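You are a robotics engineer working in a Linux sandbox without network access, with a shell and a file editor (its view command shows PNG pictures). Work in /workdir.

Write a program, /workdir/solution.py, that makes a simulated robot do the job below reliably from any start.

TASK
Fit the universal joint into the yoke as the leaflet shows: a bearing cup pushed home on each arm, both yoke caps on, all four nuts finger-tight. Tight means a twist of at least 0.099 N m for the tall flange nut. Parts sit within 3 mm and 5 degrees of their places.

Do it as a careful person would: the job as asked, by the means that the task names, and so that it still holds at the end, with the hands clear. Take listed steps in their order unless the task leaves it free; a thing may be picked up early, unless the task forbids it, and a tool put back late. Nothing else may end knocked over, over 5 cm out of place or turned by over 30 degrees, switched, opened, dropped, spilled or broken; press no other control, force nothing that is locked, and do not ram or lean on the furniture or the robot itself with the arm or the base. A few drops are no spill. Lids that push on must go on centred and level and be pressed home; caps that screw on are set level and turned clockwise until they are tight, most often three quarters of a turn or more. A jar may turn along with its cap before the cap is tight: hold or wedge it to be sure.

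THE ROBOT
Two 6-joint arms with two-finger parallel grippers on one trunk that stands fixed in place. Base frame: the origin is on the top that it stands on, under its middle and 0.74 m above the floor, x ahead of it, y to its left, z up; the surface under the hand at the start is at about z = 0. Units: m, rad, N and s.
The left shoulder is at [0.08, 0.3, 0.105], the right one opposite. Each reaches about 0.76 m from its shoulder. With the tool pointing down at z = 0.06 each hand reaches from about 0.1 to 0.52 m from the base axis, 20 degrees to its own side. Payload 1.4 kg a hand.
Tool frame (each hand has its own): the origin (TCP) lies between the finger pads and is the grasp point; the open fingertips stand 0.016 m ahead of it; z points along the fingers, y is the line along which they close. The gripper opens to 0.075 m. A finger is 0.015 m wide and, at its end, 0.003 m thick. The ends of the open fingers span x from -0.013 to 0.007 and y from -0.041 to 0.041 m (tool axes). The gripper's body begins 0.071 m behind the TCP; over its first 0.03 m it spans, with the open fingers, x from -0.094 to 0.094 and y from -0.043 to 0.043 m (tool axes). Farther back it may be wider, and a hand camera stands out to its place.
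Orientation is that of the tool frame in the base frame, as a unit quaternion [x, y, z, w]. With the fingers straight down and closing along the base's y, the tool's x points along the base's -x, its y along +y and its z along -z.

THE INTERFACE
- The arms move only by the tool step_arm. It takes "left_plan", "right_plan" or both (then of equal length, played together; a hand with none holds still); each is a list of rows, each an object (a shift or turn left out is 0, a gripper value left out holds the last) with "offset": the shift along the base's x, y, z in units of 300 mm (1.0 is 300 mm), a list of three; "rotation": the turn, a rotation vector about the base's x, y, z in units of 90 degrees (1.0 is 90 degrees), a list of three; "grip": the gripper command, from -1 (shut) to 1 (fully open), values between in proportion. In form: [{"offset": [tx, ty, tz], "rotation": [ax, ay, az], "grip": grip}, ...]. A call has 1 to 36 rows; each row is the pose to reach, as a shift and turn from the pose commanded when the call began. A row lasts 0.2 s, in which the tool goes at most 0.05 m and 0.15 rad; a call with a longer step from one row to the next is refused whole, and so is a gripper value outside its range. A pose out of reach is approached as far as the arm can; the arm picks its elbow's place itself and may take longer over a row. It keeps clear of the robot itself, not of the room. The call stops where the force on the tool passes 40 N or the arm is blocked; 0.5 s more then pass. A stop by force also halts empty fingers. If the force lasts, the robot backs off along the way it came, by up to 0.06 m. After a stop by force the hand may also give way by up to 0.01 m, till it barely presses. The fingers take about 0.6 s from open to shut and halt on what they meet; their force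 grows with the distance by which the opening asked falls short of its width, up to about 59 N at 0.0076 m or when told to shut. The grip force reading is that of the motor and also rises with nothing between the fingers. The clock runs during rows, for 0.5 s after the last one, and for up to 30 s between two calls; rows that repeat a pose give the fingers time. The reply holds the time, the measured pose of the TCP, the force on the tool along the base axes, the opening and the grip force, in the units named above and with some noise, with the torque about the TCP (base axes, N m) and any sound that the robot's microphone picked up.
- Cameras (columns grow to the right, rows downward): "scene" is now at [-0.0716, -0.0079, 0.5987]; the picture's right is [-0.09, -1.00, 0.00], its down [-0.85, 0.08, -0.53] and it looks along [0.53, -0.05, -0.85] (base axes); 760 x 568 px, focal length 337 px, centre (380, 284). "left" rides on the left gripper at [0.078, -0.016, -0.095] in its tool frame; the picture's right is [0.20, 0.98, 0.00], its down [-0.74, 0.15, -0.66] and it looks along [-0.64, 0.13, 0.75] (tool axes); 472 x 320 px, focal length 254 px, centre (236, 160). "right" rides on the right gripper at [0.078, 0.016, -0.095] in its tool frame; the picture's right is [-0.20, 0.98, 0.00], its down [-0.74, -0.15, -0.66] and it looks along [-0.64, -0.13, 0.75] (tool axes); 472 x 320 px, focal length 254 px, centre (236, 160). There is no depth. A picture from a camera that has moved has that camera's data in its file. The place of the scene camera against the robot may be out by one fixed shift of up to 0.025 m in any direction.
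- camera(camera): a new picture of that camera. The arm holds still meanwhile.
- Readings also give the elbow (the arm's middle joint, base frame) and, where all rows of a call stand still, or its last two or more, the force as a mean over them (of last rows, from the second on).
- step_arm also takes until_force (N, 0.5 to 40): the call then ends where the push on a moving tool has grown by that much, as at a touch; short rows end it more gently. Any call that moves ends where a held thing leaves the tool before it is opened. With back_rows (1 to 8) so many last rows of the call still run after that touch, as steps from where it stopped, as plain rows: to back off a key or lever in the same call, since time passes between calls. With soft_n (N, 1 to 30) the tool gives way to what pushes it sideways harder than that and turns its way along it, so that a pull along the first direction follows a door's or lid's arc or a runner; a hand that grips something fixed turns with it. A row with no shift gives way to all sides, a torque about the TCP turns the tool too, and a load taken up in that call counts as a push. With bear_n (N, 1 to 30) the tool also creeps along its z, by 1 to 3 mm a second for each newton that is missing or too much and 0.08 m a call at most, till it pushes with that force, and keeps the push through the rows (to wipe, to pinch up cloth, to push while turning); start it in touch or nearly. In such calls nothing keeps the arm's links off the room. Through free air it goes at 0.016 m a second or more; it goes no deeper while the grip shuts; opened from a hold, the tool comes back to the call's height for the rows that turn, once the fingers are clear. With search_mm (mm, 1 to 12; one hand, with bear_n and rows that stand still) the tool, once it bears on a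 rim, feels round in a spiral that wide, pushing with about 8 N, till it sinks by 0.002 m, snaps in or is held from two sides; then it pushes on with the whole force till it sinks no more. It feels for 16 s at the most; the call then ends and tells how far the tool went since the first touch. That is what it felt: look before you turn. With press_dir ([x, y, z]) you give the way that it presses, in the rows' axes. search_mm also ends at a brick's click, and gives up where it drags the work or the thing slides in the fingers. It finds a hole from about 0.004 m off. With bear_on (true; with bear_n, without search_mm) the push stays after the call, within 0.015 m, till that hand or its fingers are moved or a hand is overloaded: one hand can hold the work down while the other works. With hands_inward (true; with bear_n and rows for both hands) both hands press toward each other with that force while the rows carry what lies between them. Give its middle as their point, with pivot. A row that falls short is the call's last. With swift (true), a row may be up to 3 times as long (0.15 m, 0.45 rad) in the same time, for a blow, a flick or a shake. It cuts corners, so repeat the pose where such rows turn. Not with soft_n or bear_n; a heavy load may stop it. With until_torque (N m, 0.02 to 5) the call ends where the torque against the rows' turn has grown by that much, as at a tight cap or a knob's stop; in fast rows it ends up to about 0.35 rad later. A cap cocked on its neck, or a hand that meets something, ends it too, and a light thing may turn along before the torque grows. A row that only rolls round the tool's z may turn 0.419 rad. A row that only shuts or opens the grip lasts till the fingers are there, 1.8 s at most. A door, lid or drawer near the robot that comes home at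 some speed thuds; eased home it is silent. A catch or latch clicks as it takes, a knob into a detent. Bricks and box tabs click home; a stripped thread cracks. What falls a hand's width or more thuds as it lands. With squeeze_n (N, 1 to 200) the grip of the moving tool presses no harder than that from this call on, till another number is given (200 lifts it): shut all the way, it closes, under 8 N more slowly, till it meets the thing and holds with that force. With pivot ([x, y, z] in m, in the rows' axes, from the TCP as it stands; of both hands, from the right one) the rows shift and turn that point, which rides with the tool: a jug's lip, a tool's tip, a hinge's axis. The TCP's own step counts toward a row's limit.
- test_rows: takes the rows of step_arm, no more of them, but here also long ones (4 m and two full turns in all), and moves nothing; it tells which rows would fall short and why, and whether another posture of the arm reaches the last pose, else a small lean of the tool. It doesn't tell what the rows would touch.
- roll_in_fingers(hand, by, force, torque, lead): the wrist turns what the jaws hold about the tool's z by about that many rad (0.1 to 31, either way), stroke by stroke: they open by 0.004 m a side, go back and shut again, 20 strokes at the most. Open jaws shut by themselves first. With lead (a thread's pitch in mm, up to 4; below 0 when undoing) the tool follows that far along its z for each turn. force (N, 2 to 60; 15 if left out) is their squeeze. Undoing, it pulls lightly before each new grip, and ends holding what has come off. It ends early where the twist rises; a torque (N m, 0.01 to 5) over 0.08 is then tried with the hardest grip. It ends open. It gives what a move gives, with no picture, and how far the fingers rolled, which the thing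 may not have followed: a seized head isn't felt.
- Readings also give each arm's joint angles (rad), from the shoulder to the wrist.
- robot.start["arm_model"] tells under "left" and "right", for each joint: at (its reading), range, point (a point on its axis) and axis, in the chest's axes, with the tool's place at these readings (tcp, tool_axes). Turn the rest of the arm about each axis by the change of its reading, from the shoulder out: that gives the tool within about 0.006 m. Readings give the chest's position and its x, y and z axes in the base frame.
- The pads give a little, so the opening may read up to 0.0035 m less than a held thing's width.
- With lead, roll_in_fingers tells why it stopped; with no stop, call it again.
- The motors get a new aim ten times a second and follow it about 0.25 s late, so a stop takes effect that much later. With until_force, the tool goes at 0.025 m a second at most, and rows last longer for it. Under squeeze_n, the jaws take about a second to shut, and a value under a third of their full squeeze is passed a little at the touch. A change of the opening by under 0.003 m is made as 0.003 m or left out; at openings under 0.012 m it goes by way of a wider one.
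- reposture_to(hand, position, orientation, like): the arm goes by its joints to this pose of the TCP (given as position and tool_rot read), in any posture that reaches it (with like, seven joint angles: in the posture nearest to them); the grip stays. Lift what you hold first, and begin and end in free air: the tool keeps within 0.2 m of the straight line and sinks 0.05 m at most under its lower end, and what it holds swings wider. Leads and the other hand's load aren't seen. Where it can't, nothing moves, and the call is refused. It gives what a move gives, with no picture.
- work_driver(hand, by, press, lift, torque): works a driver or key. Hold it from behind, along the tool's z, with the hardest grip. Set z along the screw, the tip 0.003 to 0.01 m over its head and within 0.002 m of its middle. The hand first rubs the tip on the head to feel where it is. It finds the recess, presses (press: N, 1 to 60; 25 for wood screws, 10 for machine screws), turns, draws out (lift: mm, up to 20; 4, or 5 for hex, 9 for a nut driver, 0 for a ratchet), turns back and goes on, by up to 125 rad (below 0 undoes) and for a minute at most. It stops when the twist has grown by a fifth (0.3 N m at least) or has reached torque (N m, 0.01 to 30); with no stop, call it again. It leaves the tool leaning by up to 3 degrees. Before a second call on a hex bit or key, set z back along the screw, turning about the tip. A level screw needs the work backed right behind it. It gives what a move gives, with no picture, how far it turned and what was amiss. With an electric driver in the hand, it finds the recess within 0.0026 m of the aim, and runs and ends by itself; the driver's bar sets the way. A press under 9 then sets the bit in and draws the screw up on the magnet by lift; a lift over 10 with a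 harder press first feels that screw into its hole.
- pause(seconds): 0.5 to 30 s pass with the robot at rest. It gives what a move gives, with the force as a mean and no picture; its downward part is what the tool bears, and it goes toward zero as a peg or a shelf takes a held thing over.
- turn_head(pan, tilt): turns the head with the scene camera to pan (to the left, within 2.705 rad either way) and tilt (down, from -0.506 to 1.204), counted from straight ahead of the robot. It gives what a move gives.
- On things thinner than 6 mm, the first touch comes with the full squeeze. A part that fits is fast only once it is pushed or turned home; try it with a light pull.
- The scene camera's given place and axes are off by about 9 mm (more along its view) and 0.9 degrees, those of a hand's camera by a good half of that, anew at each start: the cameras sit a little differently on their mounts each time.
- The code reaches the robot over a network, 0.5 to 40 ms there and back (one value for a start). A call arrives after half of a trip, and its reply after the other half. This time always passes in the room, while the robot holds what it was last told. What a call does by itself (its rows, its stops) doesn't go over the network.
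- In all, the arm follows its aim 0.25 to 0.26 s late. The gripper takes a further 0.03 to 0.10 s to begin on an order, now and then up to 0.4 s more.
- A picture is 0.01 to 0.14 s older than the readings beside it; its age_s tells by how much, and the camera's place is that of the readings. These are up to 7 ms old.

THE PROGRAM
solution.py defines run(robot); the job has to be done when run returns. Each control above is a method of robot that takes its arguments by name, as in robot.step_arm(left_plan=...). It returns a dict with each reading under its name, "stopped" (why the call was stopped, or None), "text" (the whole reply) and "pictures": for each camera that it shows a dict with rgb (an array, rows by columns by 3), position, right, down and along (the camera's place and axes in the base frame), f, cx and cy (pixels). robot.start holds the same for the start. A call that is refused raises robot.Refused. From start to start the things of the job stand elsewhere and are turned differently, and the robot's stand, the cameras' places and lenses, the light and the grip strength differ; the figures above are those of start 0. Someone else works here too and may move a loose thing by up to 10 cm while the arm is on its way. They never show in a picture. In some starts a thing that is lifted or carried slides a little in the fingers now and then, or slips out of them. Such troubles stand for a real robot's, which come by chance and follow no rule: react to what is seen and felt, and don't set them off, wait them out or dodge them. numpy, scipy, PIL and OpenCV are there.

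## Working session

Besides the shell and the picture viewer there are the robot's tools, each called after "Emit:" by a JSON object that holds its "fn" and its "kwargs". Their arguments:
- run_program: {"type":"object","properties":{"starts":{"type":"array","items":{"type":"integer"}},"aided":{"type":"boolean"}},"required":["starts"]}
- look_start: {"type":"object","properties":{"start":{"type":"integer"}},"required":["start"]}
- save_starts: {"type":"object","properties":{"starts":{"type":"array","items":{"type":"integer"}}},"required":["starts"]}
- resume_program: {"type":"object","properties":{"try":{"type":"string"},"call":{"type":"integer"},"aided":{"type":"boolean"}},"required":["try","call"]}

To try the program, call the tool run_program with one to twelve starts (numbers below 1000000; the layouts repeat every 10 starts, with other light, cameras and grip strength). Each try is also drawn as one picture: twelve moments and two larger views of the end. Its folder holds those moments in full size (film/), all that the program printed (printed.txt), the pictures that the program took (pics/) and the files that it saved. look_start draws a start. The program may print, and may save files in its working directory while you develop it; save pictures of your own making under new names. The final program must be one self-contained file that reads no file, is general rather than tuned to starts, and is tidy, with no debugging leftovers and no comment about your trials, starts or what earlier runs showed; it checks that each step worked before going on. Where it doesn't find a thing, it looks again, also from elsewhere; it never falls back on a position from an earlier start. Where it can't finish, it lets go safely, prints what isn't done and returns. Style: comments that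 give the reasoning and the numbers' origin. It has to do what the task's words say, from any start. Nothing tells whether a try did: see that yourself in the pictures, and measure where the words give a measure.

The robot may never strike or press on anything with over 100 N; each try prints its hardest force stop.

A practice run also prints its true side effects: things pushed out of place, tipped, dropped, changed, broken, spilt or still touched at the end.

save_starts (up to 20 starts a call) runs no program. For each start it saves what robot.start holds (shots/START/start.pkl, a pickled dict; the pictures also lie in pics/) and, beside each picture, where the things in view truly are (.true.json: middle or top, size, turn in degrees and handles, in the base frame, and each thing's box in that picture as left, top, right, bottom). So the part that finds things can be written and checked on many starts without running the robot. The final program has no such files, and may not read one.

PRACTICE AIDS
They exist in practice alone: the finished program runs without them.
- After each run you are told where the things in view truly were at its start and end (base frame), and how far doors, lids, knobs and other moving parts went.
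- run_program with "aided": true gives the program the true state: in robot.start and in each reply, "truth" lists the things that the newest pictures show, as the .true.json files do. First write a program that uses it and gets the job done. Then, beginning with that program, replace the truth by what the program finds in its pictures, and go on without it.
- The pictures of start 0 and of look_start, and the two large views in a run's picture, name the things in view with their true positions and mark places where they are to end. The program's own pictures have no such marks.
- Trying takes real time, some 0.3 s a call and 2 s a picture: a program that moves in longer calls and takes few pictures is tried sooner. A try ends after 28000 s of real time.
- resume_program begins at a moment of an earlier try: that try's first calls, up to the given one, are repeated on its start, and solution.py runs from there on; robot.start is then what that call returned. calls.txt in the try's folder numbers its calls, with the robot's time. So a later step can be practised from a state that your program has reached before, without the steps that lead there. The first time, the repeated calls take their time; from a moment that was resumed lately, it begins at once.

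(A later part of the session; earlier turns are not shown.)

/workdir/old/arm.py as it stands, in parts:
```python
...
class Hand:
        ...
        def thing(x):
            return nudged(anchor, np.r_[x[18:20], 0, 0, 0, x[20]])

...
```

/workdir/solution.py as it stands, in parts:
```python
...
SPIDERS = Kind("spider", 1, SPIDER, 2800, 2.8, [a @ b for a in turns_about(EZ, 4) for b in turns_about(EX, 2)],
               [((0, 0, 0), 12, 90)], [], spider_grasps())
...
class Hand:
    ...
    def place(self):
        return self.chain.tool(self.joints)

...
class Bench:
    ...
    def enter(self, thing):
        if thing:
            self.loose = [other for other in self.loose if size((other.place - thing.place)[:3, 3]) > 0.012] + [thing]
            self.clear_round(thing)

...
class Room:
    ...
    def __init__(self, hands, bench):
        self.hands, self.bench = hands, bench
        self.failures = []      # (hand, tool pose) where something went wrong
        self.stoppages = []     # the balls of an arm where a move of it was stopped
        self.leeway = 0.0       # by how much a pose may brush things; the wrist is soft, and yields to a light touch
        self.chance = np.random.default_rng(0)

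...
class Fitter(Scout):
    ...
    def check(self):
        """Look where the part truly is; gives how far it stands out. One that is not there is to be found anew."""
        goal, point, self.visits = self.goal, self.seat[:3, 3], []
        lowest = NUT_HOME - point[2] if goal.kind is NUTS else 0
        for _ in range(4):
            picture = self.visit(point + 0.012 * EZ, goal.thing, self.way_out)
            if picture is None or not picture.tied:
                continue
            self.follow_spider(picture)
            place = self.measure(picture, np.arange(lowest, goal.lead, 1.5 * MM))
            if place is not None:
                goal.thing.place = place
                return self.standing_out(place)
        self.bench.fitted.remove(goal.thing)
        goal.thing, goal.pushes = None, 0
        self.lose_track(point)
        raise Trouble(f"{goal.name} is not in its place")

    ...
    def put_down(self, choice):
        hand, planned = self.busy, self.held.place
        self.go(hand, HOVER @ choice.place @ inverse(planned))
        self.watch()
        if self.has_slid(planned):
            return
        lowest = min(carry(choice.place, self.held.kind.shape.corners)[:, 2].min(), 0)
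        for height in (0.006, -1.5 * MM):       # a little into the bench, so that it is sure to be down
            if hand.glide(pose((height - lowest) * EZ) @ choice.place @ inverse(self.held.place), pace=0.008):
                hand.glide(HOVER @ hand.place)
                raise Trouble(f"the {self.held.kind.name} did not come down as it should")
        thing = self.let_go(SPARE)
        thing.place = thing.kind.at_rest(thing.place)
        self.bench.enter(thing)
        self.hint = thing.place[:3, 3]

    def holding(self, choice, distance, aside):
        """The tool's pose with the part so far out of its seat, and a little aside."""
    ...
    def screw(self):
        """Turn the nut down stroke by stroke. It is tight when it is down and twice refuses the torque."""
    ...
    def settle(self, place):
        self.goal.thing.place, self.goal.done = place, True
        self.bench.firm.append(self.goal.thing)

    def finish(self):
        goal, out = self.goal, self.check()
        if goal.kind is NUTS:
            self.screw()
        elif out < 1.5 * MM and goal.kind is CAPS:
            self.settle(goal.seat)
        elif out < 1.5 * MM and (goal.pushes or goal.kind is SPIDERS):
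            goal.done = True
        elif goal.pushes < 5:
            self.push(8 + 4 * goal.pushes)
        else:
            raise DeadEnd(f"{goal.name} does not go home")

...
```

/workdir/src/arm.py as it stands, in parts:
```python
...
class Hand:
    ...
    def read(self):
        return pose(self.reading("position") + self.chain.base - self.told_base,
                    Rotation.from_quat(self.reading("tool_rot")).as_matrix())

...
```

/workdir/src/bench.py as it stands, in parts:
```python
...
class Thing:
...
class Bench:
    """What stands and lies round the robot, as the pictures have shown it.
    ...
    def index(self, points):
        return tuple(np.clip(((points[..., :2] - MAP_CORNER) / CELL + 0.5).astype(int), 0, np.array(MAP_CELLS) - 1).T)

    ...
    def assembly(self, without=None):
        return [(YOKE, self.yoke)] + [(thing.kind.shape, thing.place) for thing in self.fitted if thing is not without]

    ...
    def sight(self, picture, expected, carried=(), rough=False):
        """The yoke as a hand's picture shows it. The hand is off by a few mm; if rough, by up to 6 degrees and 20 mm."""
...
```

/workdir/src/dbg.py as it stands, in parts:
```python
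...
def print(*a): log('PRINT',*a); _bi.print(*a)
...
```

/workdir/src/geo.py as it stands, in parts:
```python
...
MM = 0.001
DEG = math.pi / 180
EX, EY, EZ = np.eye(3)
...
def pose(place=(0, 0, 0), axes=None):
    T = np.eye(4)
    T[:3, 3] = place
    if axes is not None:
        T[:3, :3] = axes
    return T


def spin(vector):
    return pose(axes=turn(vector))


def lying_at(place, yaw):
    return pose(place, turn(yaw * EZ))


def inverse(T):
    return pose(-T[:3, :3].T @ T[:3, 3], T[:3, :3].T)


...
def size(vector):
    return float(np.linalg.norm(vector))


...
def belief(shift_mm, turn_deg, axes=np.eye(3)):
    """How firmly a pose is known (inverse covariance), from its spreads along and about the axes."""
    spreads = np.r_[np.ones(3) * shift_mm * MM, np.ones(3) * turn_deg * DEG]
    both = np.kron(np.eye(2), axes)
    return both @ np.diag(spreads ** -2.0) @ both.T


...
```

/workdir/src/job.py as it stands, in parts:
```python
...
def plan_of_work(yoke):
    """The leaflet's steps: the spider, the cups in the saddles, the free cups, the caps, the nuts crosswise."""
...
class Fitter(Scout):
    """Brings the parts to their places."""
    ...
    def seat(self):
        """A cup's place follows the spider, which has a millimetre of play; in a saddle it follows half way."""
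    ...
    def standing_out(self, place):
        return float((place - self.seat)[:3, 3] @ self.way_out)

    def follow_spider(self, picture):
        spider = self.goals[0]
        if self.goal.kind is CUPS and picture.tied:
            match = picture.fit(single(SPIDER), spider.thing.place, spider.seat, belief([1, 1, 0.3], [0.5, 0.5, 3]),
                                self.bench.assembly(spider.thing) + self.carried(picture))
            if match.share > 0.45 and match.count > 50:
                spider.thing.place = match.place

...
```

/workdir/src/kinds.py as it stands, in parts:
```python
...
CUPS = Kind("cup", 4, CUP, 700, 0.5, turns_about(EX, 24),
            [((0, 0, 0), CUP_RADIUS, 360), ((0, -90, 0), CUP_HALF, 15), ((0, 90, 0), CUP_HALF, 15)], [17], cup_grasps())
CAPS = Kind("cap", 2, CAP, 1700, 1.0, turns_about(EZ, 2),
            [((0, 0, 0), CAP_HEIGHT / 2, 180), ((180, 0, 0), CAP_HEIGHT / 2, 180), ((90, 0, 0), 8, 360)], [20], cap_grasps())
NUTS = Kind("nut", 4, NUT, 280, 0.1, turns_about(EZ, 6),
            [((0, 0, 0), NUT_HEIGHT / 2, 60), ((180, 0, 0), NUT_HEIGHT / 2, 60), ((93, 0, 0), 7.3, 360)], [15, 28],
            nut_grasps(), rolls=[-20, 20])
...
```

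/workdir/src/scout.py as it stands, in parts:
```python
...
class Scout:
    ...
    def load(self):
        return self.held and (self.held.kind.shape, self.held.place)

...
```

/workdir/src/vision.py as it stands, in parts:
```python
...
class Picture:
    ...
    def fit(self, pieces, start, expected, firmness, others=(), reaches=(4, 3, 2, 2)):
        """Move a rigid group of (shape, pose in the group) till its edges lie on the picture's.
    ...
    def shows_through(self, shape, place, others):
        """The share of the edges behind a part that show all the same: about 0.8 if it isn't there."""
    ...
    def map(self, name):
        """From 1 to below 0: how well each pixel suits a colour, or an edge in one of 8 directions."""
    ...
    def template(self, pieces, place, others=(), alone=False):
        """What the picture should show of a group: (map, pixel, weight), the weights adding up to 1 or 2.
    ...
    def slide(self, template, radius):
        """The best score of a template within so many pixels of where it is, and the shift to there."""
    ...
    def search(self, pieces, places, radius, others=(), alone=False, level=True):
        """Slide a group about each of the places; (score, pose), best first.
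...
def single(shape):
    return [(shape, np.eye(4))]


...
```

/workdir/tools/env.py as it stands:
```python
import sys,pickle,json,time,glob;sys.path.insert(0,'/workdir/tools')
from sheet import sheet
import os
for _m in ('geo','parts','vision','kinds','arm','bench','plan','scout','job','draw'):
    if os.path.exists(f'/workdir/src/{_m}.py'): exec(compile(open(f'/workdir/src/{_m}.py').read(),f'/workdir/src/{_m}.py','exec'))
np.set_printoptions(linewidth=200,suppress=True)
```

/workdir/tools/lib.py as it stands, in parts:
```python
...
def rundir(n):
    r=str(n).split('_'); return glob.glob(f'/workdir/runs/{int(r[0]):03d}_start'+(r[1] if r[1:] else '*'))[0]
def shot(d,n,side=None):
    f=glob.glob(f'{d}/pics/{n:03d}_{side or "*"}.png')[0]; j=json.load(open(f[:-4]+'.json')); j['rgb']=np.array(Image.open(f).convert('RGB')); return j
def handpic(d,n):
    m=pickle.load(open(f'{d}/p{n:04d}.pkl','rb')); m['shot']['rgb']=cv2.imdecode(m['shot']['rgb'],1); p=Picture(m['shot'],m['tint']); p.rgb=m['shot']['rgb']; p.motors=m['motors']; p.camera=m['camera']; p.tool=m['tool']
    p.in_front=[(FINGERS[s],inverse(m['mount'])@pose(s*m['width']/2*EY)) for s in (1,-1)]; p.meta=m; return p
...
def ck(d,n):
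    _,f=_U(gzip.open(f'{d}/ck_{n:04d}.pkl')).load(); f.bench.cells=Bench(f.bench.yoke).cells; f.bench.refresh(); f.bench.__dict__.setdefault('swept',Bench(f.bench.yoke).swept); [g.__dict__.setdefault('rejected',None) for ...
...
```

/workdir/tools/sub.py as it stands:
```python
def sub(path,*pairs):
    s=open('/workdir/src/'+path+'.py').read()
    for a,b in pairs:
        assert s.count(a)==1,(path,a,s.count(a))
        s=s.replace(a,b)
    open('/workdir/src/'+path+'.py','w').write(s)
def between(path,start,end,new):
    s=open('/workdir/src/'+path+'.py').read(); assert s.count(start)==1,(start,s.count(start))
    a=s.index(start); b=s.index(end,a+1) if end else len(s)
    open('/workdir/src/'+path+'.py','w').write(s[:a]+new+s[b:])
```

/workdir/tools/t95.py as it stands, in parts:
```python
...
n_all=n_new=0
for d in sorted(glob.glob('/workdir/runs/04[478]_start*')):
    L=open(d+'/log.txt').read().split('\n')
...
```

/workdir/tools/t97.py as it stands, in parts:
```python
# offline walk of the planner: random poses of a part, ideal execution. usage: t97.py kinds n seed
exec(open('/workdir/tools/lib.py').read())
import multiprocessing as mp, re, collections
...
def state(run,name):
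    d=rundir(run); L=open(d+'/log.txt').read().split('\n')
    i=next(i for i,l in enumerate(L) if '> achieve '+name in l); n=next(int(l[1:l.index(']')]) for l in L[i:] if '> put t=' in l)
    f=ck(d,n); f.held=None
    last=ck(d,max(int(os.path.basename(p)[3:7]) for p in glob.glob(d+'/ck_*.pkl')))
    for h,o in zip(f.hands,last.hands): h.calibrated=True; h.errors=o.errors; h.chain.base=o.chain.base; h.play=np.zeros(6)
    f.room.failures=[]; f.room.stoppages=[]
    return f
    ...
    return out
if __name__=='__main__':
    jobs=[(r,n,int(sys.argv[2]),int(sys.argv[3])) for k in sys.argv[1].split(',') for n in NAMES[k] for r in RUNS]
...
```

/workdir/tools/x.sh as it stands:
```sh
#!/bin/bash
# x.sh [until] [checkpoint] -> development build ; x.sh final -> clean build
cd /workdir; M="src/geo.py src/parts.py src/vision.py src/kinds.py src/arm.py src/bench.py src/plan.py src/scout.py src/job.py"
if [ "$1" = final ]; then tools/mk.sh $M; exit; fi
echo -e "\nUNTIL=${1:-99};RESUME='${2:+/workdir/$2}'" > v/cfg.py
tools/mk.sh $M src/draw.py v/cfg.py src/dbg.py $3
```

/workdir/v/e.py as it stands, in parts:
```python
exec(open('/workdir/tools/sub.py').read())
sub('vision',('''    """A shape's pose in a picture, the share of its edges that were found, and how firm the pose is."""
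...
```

```bash
cd /workdir && export OMP_NUM_THREADS=1 && cat > tools/t100.py <<'EOF'
# dataset of check pictures: all fits with their share/score/through, and the truth
exec(open('/workdir/tools/lib.py').read())
import re, multiprocessing as mp
LAY=[(0.225,-0.12),(0.274,-0.095),(0.227,-0.193),(0.275,-0.045),(0.225,-0.195),(0.275,-0.145)]
def fits(f,picture,distances,top=4):
    self=f; goal, seat, along = self.goal, self.seat, np.abs(self.goal.way_out)
    pieces, others = single(goal.kind.shape), self.bench.assembly(goal.thing)
    firmness = belief(0.7 + 3 * along, 2 + 10 * along * (goal.kind is NUTS), seat[:3, :3])
    turns = (-20, 0, 20) if goal.kind is NUTS else (0,)
    starts = [seat @ pose(goal.way_out * distance) @ spin(angle * DEG * EZ) for distance in distances for angle in turns]
    out=[]
    for s0, start in picture.search(pieces, starts, 2, others)[:top]:
        m=picture.fit(pieces, start, start, firmness, others, reaches=(3, 2, 2))
        t=picture.template(pieces, m.place, others)
        out.append((f.standing_out(m.place)*1e3,m.share,picture.slide(t,0)[0] if t else 0,picture.shows_through(goal.kind.shape,m.place,others),m.count,s0))
    return out
def job(d):
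    res=[]; last=None
    for l in open(d+'/log.txt'):
        if '> finish' in l: last=int(l[1:l.index(']')])
        if ' measure ' in l and last is not None:
            n=int(l[1:l.index(']')])
            try: f=ck(d,last); p=handpic(d,n)
            except Exception as e: continue
            if f.goal.kind not in (CUPS,CAPS) or not f.goal.thing or not p.meta['truth']: continue
            yoke=f.bench.yoke; m=f.bench.sight(p,yoke); p.camera=yoke@inverse(m.place)@p.camera; p.tied=True; f.held=None; f.follow_spider(p)
            sh=np.r_[yoke[:2,3]-min(map(np.array,LAY),key=lambda q:size(q-yoke[:2,3])),0]
            ts=[np.array(t['centre'])+sh for t in p.meta['truth'] if t['name'].endswith(f.goal.kind.name)]
            ts=[t for t in ts if size(t-f.seat[:3,3])<0.022]
            tr=(ts[0]-f.seat[:3,3])@f.way_out*1e3 if ts else np.nan
            res.append((d[-11:],n,f.goal.kind.name,f.goals.index(f.goal),f.goal.pushes,tr,fits(f,p,np.arange(0,f.goal.lead,1.5*MM)),fits(f,p,np.arange(-1.5*MM,f.goal.lead,1.5*MM))))
    return res
if __name__=='__main__':
    ds=sorted(glob.glob('/workdir/runs/04[478]_start*'))
    with mp.Pool(2) as pool: res=sum(pool.map(job,ds,1),[])
    pickle.dump(res,open('/workdir/v/meas.pkl','wb')); print(len(res))
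EOF
time python3 tools/t100.py
```

```text
462
real	2m1.932s
user	3m56.730s
sys	0m1.092s
```

```bash
cd /workdir && cat > tools/t101.py <<'EOF'
import pickle,numpy as np
res=pickle.load(open('/workdir/v/meas.pkl','rb'))
def old(r): return max(r[6][:3],key=lambda x:x[1],default=None)
def mk(i,top,w): return lambda r: max(r[i][:top],key=lambda x:x[1]+w*x[2],default=None)
for kind in ('cup','cap'):
  R=[r for r in res if r[2]==kind and np.isfinite(r[5]) and r[6]]
  print(kind,len(R))
  for name,fn in (('old',old),('0 m2',mk(6,3,2)),('-1.5 share',mk(7,3,0)),('-1.5 m2',mk(7,3,2)),('-1.5 m1',mk(7,3,1)),('-1.5 m4',mk(7,3,4)),('-1.5 top4 m2',mk(7,4,2))):
    e=np.array([fn(r)[0]-r[5] for r in R]); print(f'  {name:14s} mean {e.mean():.2f} sd {e.std():.2f} >1.5: {(e>1.5).sum()} <-1.5: {(e<-1.5).sum()} <-2.2: {(e<-2.2).sum()} max {e.max():.1f} min {e.min():.1f}')
  fn=mk(7,3,2)
  for r in R:
    if abs(fn(r)[0]-r[5])>1.7 or abs(old(r)[0]-r[5])>1.7: print('    ',r[0],r[1],r[3],r[4],f'true {r[5]:.1f} old {old(r)[0]:.1f} new {fn(r)[0]:.1f}',[tuple(round(float(v),2) for v in x[:4]) for x in r[7]])
  print('  true values after a push:',np.percentile([r[5] for r in R if r[4]],[0,5,50,95,100]).round(1) if any(r[4] for r in R) else '')
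EOF
python3 tools/t101.py
```

```text
cup 402
  old            mean -0.21 sd 1.05 >1.5: 27 <-1.5: 33 <-2.2: 18 max 5.2 min -4.1
  0 m2           mean -0.21 sd 1.05 >1.5: 26 <-1.5: 32 <-2.2: 18 max 5.2 min -4.1
  -1.5 share     mean -0.21 sd 1.05 >1.5: 26 <-1.5: 34 <-2.2: 18 max 5.2 min -4.1
  -1.5 m2        mean -0.21 sd 1.05 >1.5: 26 <-1.5: 33 <-2.2: 18 max 5.2 min -4.1
  -1.5 m1        mean -0.21 sd 1.05 >1.5: 26 <-1.5: 33 <-2.2: 18 max 5.2 min -4.1
  -1.5 m4        mean -0.21 sd 1.05 >1.5: 26 <-1.5: 32 <-2.2: 18 max 5.2 min -4.1
  -1.5 top4 m2   mean -0.21 sd 1.05 >1.5: 25 <-1.5: 32 <-2.2: 18 max 5.2 min -4.1
     044_start31 261 1 0 true 10.2 old 8.4 new 8.4 [(8.4, 0.6, 0.27, 0.48), (8.4, 0.62, 0.27, 0.48), (8.41, 0.6, 0.27, 0.48), (8.37, 0.62, 0.26, 0.48)]
     044_start33 106 1 0 true 5.3 old 7.5 new 7.5 [(7.59, 0.65, 0.32, 0.31), (7.59, 0.64, 0.32, 0.31), (7.53, 0.65, 0.32, 0.31), (7.58, 0.62, 0.31, 0.31)]
     044_start33 153 2 0 true 10.7 old 8.4 new 8.4 [(8.45, 0.76, 0.25, 0.25), (8.43, 0.77, 0.26, 0.25), (8.47, 0.77, 0.25, 0.26), (8.41, 0.76, 0.25, 0.25)]
     044_start33 164 2 1 true 1.6 old -0.8 new -0.8 [(-0.83, 0.76, 0.33, 0.27), (-0.82, 0.76, 0.33, 0.27), (-0.79, 0.75, 0.33, 0.27), (1.56, 0.62, 0.17, 0.31)]
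     044_start33 301 1 1 true -1.5 old 0.6 new 0.6 [(0.61, 0.65, 0.3, 0.4), (0.61, 0.65, 0.3, 0.4), (0.61, 0.66, 0.29, 0.4), (0.58, 0.69, 0.32, 0.4)]
     044_start33 303 2 1 true 1.9 old -0.2 new -0.2 [(-0.28, 0.66, 0.23, 0.41), (-0.26, 0.69, 0.22, 0.41), (-0.24, 0.74, 0.23, 0.43), (2.53, 0.65, 0.1, 0.4)]
     044_start43 135 1 0 true 5.8 old 7.6 new 7.6 [(7.56, 0.83, 0.35, 0.54), (7.55, 0.84, 0.35, 0.54), (7.56, 0.84, 0.35, 0.54), (7.57, 0.8, 0.35, 0.54)]
     044_start43 215 2 0 true 12.1 old 10.4 new 10.6 [(10.61, 0.79, 0.27, 0.56), (10.39, 0.79, 0.25, 0.53), (10.42, 0.78, 0.25, 0.53), (10.32, 0.77, 0.25, 0.5)]
     044_start43 226 2 1 true 1.6 old -0.7 new -0.7 [(-0.68, 0.79, 0.34, 0.34), (-0.69, 0.81, 0.37, 0.34), (-0.7, 0.82, 0.34, 0.34), (1.74, 0.66, 0.13, 0.36)]
     044_start43 272 3 0 true 4.8 old 0.7 new 0.7 [(0.66, 0.88, 0.3, 0.29), (0.67, 0.88, 0.3, 0.29), (0.66, 0.88, 0.3, 0.29), (0.64, 0.84, 0.29, 0.29)]
     044_start43 283 3 1 true 3.4 old -0.1 new -0.1 [(-0.1, 0.82, 0.29, 0.3), (-0.11, 0.82, 0.29, 0.3), (-0.1, 0.82, 0.29, 0.3), (-0.06, 0.82, 0.28, 0.3)]
     044_start43 331 4 0 true 3.4 old 8.7 new 8.7 [(8.67, 0.74, 0.24, 0.44), (8.65, 0.77, 0.24, 0.44), (8.67, 0.74, 0.24, 0.44), (8.65, 0.78, 0.24, 0.44)]
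     044_start43 342 4 1 true -3.4 old 0.3 new 0.3 [(0.27, 0.85, 0.28, 0.52), (0.27, 0.85, 0.27, 0.52), (0.27, 0.85, 0.28, 0.52), (0.28, 0.81, 0.26, 0.52)]
     044_start43 344 1 1 true -1.4 old 0.7 new 0.7 [(0.72, 0.68, 0.32, 0.44), (0.75, 0.67, 0.32, 0.44), (0.8, 0.68, 0.3, 0.44), (0.74, 0.68, 0.32, 0.44)]
     044_start43 346 2 1 true 1.8 old -0.1 new -0.1 [(-0.08, 0.88, 0.24, 0.33), (-0.1, 0.89, 0.25, 0.33), (-0.1, 0.89, 0.24, 0.33), (2.5, 0.67, 0.08, 0.29)]
     044_start43 348 3 1 true 3.7 old -0.0 new -0.1 [(-0.08, 0.68, 0.31, 0.25), (-0.1, 0.69, 0.31, 0.25), (-0.07, 0.68, 0.31, 0.25), (-0.05, 0.7, 0.32, 0.25)]
     044_start43 1001 3 1 true 3.9 old -0.2 new -0.2 [(-0.24, 0.91, 0.26, 0.25), (-0.24, 0.91, 0.26, 0.25), (-0.23, 0.91, 0.26, 0.25), (-0.23, 0.92, 0.26, 0.25)]
     044_start43 1003 4 1 true -3.4 old -0.0 new -0.0 [(-0.03, 0.81, 0.23, 0.25), (-0.03, 0.81, 0.23, 0.25), (-0.03, 0.81, 0.23, 0.25), (-0.04, 0.79, 0.23, 0.25)]
     047_start50 124 1 0 true 5.8 old 3.6 new 3.6 [(3.58, 0.76, 0.29, 0.39), (3.56, 0.76, 0.29, 0.39), (3.56, 0.76, 0.29, 0.39), (3.59, 0.75, 0.29, 0.39)]
     047_start52 1018 3 1 true 1.4 old 0.2 new -0.5 [(0.2, 0.88, 0.3, 0.4), (-0.49, 0.89, 0.3, 0.33), (-0.48, 0.87, 0.29, 0.33), (0.19, 0.89, 0.3, 0.4)]
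     047_start53 111 1 0 true 10.4 old 12.6 new 12.6 [(12.61, 0.76, 0.31, 0.65), (12.6, 0.77, 0.3, 0.65), (12.56, 0.72, 0.3, 0.65), (12.63, 0.79, 0.31, 0.65)]
     047_start53 159 2 0 true 10.9 old 8.6 new 8.7 [(8.61, 0.82, 0.31, 0.42), (8.66, 0.8, 0.33, 0.42), (8.65, 0.8, 0.32, 0.42), (8.64, 0.81, 0.31, 0.43)]
     047_start53 170 2 1 true 1.7 old -0.6 new -0.6 [(-0.6, 0.78, 0.37, 0.46), (-0.65, 0.79, 0.32, 0.46), (-0.63, 0.75, 0.33, 0.46), (1.68, 0.64, 0.15, 0.5)]
     047_start53 219 3 0 true 4.4 old 1.1 new 1.1 [(1.07, 0.85, 0.29, 0.35), (1.04, 0.85, 0.29, 0.34), (1.07, 0.85, 0.3, 0.35), (1.07, 0.85, 0.3, 0.35)]
     047_start53 230 3 1 true 3.5 old 0.1 new 0.1 [(0.06, 0.93, 0.31, 0.36), (0.05, 0.93, 0.32, 0.36), (0.06, 0.93, 0.31, 0.36), (0.09, 0.94, 0.32, 0.34)]
     047_start56 117 1 0 true 9.2 old 6.9 new 6.9 [(6.87, 0.79, 0.33, 0.43), (6.87, 0.81, 0.33, 0.43), (6.88, 0.8, 0.33, 0.43), (6.87, 0.8, 0.32, 0.43)]
     047_start56 128 1 1 true 1.5 old -0.9 new -1.0 [(-0.98, 0.83, 0.37, 0.38), (-0.99, 0.83, 0.37, 0.38), (-0.89, 0.84, 0.35, 0.39), (2.42, 0.62, 0.05, 0.41)]
     047_start56 203 2 0 true 6.3 old 8.2 new 8.2 [(8.21, 0.86, 0.3, 0.33), (8.17, 0.8, 0.3, 0.33), (8.18, 0.85, 0.3, 0.33), (8.21, 0.85, 0.3, 0.33)]
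     047_start56 331 4 0 true 5.6 old 3.1 new 3.1 [(3.1, 0.82, 0.32, 0.31), (3.11, 0.81, 0.32, 0.31), (3.07, 0.82, 0.32, 0.31), (3.3, 0.82, 0.31, 0.31)]
     047_start56 344 1 1 true 3.4 old 0.8 new 0.8 [(0.76, 0.71, 0.39, 0.26), (0.77, 0.73, 0.39, 0.26), (0.76, 0.74, 0.4, 0.26), (0.69, 0.73, 0.38, 0.25)]
     047_start56 346 2 1 true -2.1 old -0.3 new -0.4 [(-0.35, 0.71, 0.35, 0.39), (-0.34, 0.66, 0.35, 0.39), (-0.34, 0.68, 0.35, 0.39), (-0.33, 0.68, 0.35, 0.39)]
     047_start56 348 3 1 true -1.9 old -0.1 new -0.1 [(-0.12, 0.9, 0.31, 0.18), (-0.12, 0.9, 0.3, 0.18), (-0.12, 0.89, 0.31, 0.18), (-0.13, 0.89, 0.3, 0.18)]
     047_start56 1058 4 1 true 1.9 old 0.1 new 0.1 [(0.09, 0.8, 0.24, 0.14), (0.06, 0.81, 0.24, 0.14), (0.11, 0.82, 0.25, 0.14), (0.08, 0.78, 0.25, 0.16)]
     048_start63 187 2 0 true 8.0 old 6.0 new 6.0 [(6.03, 0.83, 0.32, 0.42), (6.03, 0.83, 0.32, 0.42), (6.02, 0.81, 0.31, 0.42), (6.02, 0.82, 0.32, 0.42)]
     048_start63 198 2 1 true 1.6 old -0.7 new -0.7 [(-0.68, 0.83, 0.36, 0.45), (-0.66, 0.82, 0.36, 0.45), (-0.69, 0.83, 0.33, 0.44), (1.93, 0.65, 0.17, 0.41)]
     048_start63 307 1 1 true -1.0 old 0.8 new 0.8 [(0.82, 0.84, 0.34, 0.21), (0.82, 0.84, 0.34, 0.21), (0.79, 0.82, 0.33, 0.21), (0.82, 0.84, 0.34, 0.21)]
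     048_start63 309 2 1 true 2.1 old 0.2 new 0.2 [(0.22, 0.84, 0.29, 0.45), (0.2, 0.84, 0.29, 0.45), (0.21, 0.84, 0.29, 0.45), (2.88, 0.68, 0.09, 0.43)]
     048_start73 134 1 1 true -2.4 old -0.7 new -0.7 [(-0.71, 0.81, 0.33, 0.24), (-0.71, 0.81, 0.33, 0.24), (-0.72, 0.79, 0.33, 0.26), (2.34, 0.51, 0.03, 0.23)]
     048_start73 185 2 1 true 1.6 old -0.8 new -0.8 [(-0.83, 0.76, 0.32, 0.19), (-0.84, 0.77, 0.32, 0.19), (-0.84, 0.77, 0.32, 0.19), (2.0, 0.56, 0.14, 0.16)]
     048_start73 309 2 1 true 3.0 old 0.5 new 0.5 [(0.5, 0.83, 0.31, 0.3), (0.51, 0.8, 0.31, 0.3), (0.5, 0.83, 0.31, 0.3), (0.52, 0.79, 0.31, 0.3)]
     048_start73 954 3 1 true 1.6 old -0.2 new -0.2 [(-0.18, 0.78, 0.3, 0.31), (-0.17, 0.81, 0.31, 0.31), (-0.18, 0.78, 0.3, 0.31), (-0.14, 0.7, 0.31, 0.31)]
  true values after a push: [-3.4 -1.6  0.1  1.9  3.9]
cap 60
  old            mean -0.36 sd 0.60 >1.5: 0 <-1.5: 3 <-2.2: 0 max 0.8 min -1.9
  0 m2           mean -0.49 sd 0.52 >1.5: 0 <-1.5: 3 <-2.2: 0 max 0.6 min -1.9
  -1.5 share     mean -1.15 sd 0.74 >1.5: 0 <-1.5: 27 <-2.2: 0 max 0.8 min -2.1
  -1.5 m2        mean -1.30 sd 0.68 >1.5: 0 <-1.5: 31 <-2.2: 2 max 0.5 min -2.3
  -1.5 m1        mean -1.20 sd 0.74 >1.5: 0 <-1.5: 29 <-2.2: 1 max 0.8 min -2.2
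  -1.5 m4        mean -1.32 sd 0.68 >1.5: 0 <-1.5: 31 <-2.2: 2 max 0.5 min -2.3
  -1.5 top4 m2   mean -1.30 sd 0.68 >1.5: 0 <-1.5: 31 <-2.2: 2 max 0.5 min -2.3
     044_start35 450 6 0 true 0.5 old -0.9 new -1.3 [(-0.9, 0.87, 0.41, 0.17), (-0.27, 0.86, 0.41, 0.18), (-1.31, 0.87, 0.42, 0.18), (0.65, 0.81, 0.42, 0.2)]
     044_start39 576 5 0 true 0.5 old 0.7 new -1.3 [(-1.28, 0.89, 0.39, 0.31), (0.66, 0.89, 0.36, 0.36), (0.12, 0.85, 0.36, 0.34), (0.79, 0.81, 0.36, 0.36)]
     044_start47 614 5 0 true 0.5 old -0.7 new -1.3 [(-1.31, 0.96, 0.5, 0.52), (-0.68, 0.97, 0.48, 0.54), (0.25, 0.75, 0.38, 0.54), (1.24, 0.57, 0.31, 0.54)]
     044_start48 413 5 0 true 0.5 old 0.4 new -1.4 [(-1.43, 0.88, 0.42, 0.23), (-0.35, 0.85, 0.39, 0.25), (0.33, 0.88, 0.4, 0.25), (0.39, 0.88, 0.4, 0.25)]
     047_start50 358 5 0 true 0.5 old 0.1 new -1.3 [(-1.31, 0.9, 0.43, 0.36), (0.11, 0.89, 0.41, 0.36), (0.54, 0.85, 0.39, 0.36), (0.63, 0.87, 0.39, 0.36)]
     047_start51 407 5 0 true 0.5 old 0.4 new -1.4 [(-1.44, 0.93, 0.42, 0.25), (-0.05, 0.84, 0.41, 0.26), (0.43, 0.85, 0.4, 0.26), (0.59, 0.83, 0.4, 0.26)]
     047_start52 418 5 0 true 0.5 old 0.1 new -1.3 [(0.58, 0.89, 0.39, 0.22), (-1.29, 0.9, 0.42, 0.2), (0.11, 0.93, 0.4, 0.22), (1.67, 0.77, 0.34, 0.26)]
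     047_start54 604 6 0 true 0.5 old 0.4 new -1.6 [(-1.61, 0.94, 0.37, 0.35), (-0.41, 0.87, 0.35, 0.37), (0.38, 0.89, 0.34, 0.37), (1.87, 0.82, 0.31, 0.4)]
     047_start55 430 5 0 true 0.5 old 0.4 new -1.2 [(-1.2, 0.89, 0.37, 0.37), (0.56, 0.76, 0.35, 0.38), (0.44, 0.84, 0.36, 0.38), (0.64, 0.74, 0.35, 0.37)]
     047_start56 381 5 0 true 0.5 old 0.7 new -1.6 [(-1.58, 0.94, 0.47, 0.24), (-0.11, 0.87, 0.44, 0.26), (0.74, 0.89, 0.42, 0.26), (1.24, 0.86, 0.41, 0.28)]
     047_start56 503 6 0 true 0.5 old 0.7 new -1.4 [(-1.42, 0.87, 0.41, 0.19), (-0.41, 0.8, 0.41, 0.19), (0.68, 0.81, 0.4, 0.21), (1.13, 0.74, 0.36, 0.2)]
     047_start59 459 5 0 true 0.5 old -1.4 new -1.8 [(-1.81, 0.95, 0.55, 0.17), (-1.43, 0.95, 0.54, 0.18), (0.2, 0.76, 0.46, 0.19), (0.32, 0.76, 0.45, 0.21)]
     048_start61 452 5 0 true 0.5 old -0.5 new -1.4 [(-1.37, 0.97, 0.54, 0.26), (-0.48, 0.92, 0.49, 0.25), (0.03, 0.86, 0.45, 0.26), (0.17, 0.87, 0.45, 0.28)]
     048_start62 370 5 0 true 0.5 old 1.0 new -1.5 [(-1.52, 0.87, 0.37, 0.53), (0.04, 0.74, 0.35, 0.53), (0.7, 0.79, 0.35, 0.55), (0.95, 0.79, 0.34, 0.54)]
     048_start65 382 5 0 true 0.5 old -0.4 new -1.6 [(-1.62, 0.9, 0.4, 0.28), (-0.35, 0.92, 0.38, 0.29), (0.75, 0.89, 0.38, 0.37), (1.83, 0.77, 0.36, 0.37)]
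     048_start66 372 5 0 true 0.5 old 0.2 new -1.3 [(-1.26, 0.9, 0.43, 0.22), (0.23, 0.93, 0.4, 0.22), (0.42, 0.86, 0.39, 0.22), (0.47, 0.86, 0.39, 0.22)]
     048_start66 417 6 0 true 0.5 old -0.6 new -1.4 [(-1.4, 1.0, 0.57, 0.34), (-0.59, 0.94, 0.53, 0.34), (-0.09, 0.87, 0.5, 0.33), (-0.02, 0.84, 0.49, 0.33)]
     048_start69 354 5 0 true 0.5 old 0.2 new -1.3 [(-1.31, 0.84, 0.39, 0.31), (0.22, 0.82, 0.37, 0.39), (0.87, 0.79, 0.37, 0.41), (1.4, 0.77, 0.37, 0.41)]
     048_start70 298 5 0 true 0.5 old 0.4 new -1.3 [(-1.3, 0.93, 0.4, 0.36), (0.37, 0.9, 0.37, 0.35), (0.85, 0.88, 0.37, 0.35), (0.81, 0.84, 0.36, 0.35)]
     048_start70 343 6 0 true 0.5 old 0.6 new -1.4 [(-1.35, 0.9, 0.4, 0.35), (-0.16, 0.87, 0.4, 0.39), (0.55, 0.89, 0.37, 0.39), (0.6, 0.89, 0.37, 0.39)]
     048_start73 350 5 0 true 0.5 old -0.5 new -1.7 [(-1.7, 0.9, 0.5, 0.15), (-0.47, 0.91, 0.48, 0.2), (0.57, 0.83, 0.41, 0.23), (0.63, 0.82, 0.41, 0.23)]
     048_start73 429 6 0 true 0.5 old -0.1 new -1.2 [(-0.08, 0.91, 0.42, 0.18), (-1.24, 0.94, 0.42, 0.12), (0.73, 0.91, 0.4, 0.18), (0.98, 0.88, 0.4, 0.19)]
  true values after a push: 
```

```bash
cd /workdir && export OMP_NUM_THREADS=1 && cat > tools/t96.py <<'EOF'
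exec(open('/workdir/tools/t100.py').read().split("def job")[0])
d=rundir('49_81'); yoke=lying_at([0.226,-0.1205,0],-45*DEG); ims=[]
f=Fitter.__new__(Fitter); f.bench=Bench(yoke); f.goals=list(plan_of_work(yoke)); f.held=None
for g in f.goals[:3]: g.thing=Thing(g.kind,g.seat); f.bench.fitted.append(g.thing)
f.goal=f.goals[2]
for n in (288,299,311,323,334,346):
    s=shot(d,n); p=Picture(s); p.in_front=[]; p.rgb=s['rgb']
    m=f.bench.sight(p,yoke,rough=True); p.camera=yoke@inverse(m.place)@p.camera; m=f.bench.sight(p,yoke); p.camera=yoke@inverse(m.place)@p.camera; p.tied=True
    f.follow_spider(p)
    for lo in (0,-1.5*MM): print(n,lo,[tuple(round(float(v),2) for v in x) for x in fits(f,p,np.arange(lo,0.02,1.5*MM))])
EOF
python3 tools/t96.py
```

```text
288 0 [(9.75, 0.67, 0.17, 0.43, 95.0, 0.18), (9.76, 0.69, 0.17, 0.42, 95.0, 0.15), (9.8, 0.57, 0.16, 0.43, 96.0, 0.15), (9.69, 0.67, 0.17, 0.42, 95.0, 0.07)]
288 -0.0015 [(9.75, 0.67, 0.17, 0.43, 95.0, 0.18), (9.76, 0.69, 0.17, 0.42, 95.0, 0.15), (9.8, 0.57, 0.16, 0.43, 96.0, 0.15), (9.69, 0.67, 0.17, 0.42, 95.0, 0.07)]
299 0 [(2.76, 0.61, 0.14, 0.43, 84.0, 0.14), (2.76, 0.59, 0.14, 0.43, 84.0, 0.14), (2.8, 0.61, 0.15, 0.43, 84.0, 0.13), (19.36, 0.43, 0.11, 0.65, 126.0, 0.12)]
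299 -0.0015 [(2.76, 0.61, 0.14, 0.43, 84.0, 0.14), (2.76, 0.59, 0.14, 0.43, 84.0, 0.14), (2.8, 0.61, 0.15, 0.43, 84.0, 0.13), (19.36, 0.43, 0.11, 0.65, 126.0, 0.12)]
311 0 [(2.78, 0.54, 0.14, 0.28, 84.0, 0.15), (2.8, 0.56, 0.15, 0.28, 84.0, 0.15), (2.81, 0.53, 0.14, 0.28, 84.0, 0.13), (19.08, 0.43, 0.13, 0.75, 126.0, 0.12)]
311 -0.0015 [(2.78, 0.54, 0.14, 0.28, 84.0, 0.15), (2.8, 0.56, 0.15, 0.28, 84.0, 0.15), (2.81, 0.53, 0.14, 0.28, 84.0, 0.13), (19.08, 0.43, 0.13, 0.75, 126.0, 0.12)]
323 0 [(2.83, 0.6, 0.15, 0.43, 84.0, 0.15), (2.75, 0.6, 0.15, 0.42, 84.0, 0.14), (2.79, 0.56, 0.15, 0.42, 84.0, 0.12), (19.07, 0.46, 0.1, 0.74, 126.0, 0.11)]
323 -0.0015 [(2.83, 0.6, 0.15, 0.43, 84.0, 0.15), (2.75, 0.6, 0.15, 0.42, 84.0, 0.14), (2.79, 0.56, 0.15, 0.42, 84.0, 0.12), (19.07, 0.46, 0.1, 0.74, 126.0, 0.11)]
334 0 [(2.92, 0.54, 0.13, 0.33, 84.0, 0.14), (2.93, 0.52, 0.14, 0.33, 84.0, 0.14), (2.9, 0.5, 0.14, 0.33, 84.0, 0.13), (19.32, 0.44, 0.11, 0.72, 126.0, 0.11)]
334 -0.0015 [(2.92, 0.54, 0.13, 0.33, 84.0, 0.14), (2.93, 0.52, 0.14, 0.33, 84.0, 0.14), (2.9, 0.5, 0.14, 0.33, 84.0, 0.13), (19.32, 0.44, 0.11, 0.72, 126.0, 0.11)]
346 0 [(2.7, 0.59, 0.15, 0.3, 85.0, 0.17), (2.7, 0.62, 0.15, 0.3, 85.0, 0.16), (19.33, 0.41, 0.13, 0.7, 126.0, 0.13), (19.45, 0.46, 0.11, 0.75, 118.0, 0.12)]
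346 -0.0015 [(2.7, 0.59, 0.15, 0.3, 85.0, 0.17), (2.7, 0.62, 0.15, 0.3, 85.0, 0.16), (19.33, 0.41, 0.13, 0.7, 126.0, 0.13), (19.45, 0.46, 0.11, 0.75, 118.0, 0.12)]
```

```bash
cd /workdir && export OMP_NUM_THREADS=1 && python3 - <<'EOF'
exec(open('/workdir/tools/sub.py').read())
sub('job',('''        """Look where the part truly is; gives how far it stands out. One that is not there is to be found anew."""
        goal, point, self.visits = self.goal, self.seat[:3, 3], []
''','''        """Look where the part truly is; gives how far it stands out. One that is not there is to be found anew.

        Where two pushes seem to have done nothing, the view may mislead, so the next ones are from new sides.
        """
        goal, point = self.goal, self.seat[:3, 3]
        self.visits = self.visits if goal.pushes > 1 else []
'''),
('''        goal, out = self.goal, self.check()
        if goal.kind is NUTS:
            self.screw()
        elif out < 1.5 * MM and goal.kind is CAPS:
            self.settle(goal.seat)
        elif out < 1.5 * MM and (goal.pushes or goal.kind is SPIDERS):
''','''        """Home is within half of the task's 3 mm; after more and harder pushes, within all of it."""
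        goal, out = self.goal, self.check()
        home = out < np.clip(1 + 0.5 * goal.pushes, 1.5, 3) * MM
        if goal.kind is NUTS:
            self.screw()
        elif home and goal.kind is CAPS:
            self.settle(goal.seat)
        elif home and (goal.pushes or goal.kind is SPIDERS):
'''),
('''        self.bench.enter(thing)
        self.hint = thing.place[:3, 3]
''','''        self.bench.enter(thing)
        self.hint = thing.place[:3, 3]
        self.room.failures.append(self.errand)      # to take it the same way again would lead round in a circle
'''))
sub('plan',("# (hand, tool pose) where something went wrong","# (hand, tool pose) that did not get the work on"))
EOF
cat runs/049_start9[01]/printed.txt runs/049_start86/printed.txt; tools/x.sh; wc solution.py
```

```text
Working on the cup of the first saddle: the fingers did not close on the cup as they should.
Working on the cup of the first saddle: the fingers did not close on the cup as they should.
Working on the second cap: the cap is no longer where it was.
The joint is fitted and the nuts are tight.
Working on the first nut: the hand met something.
Working on the first nut: the hand met something.
Working on the first nut: the hand met something.
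Working on the first nut: the hand met something.
The joint is fitted and the nuts are tight.
Working on the cup of the second free arm: out of reach.
Working on the second cap: the hand met something.
The joint is fitted and the nuts are tight.
  2765  18406 150526 solution.py
```

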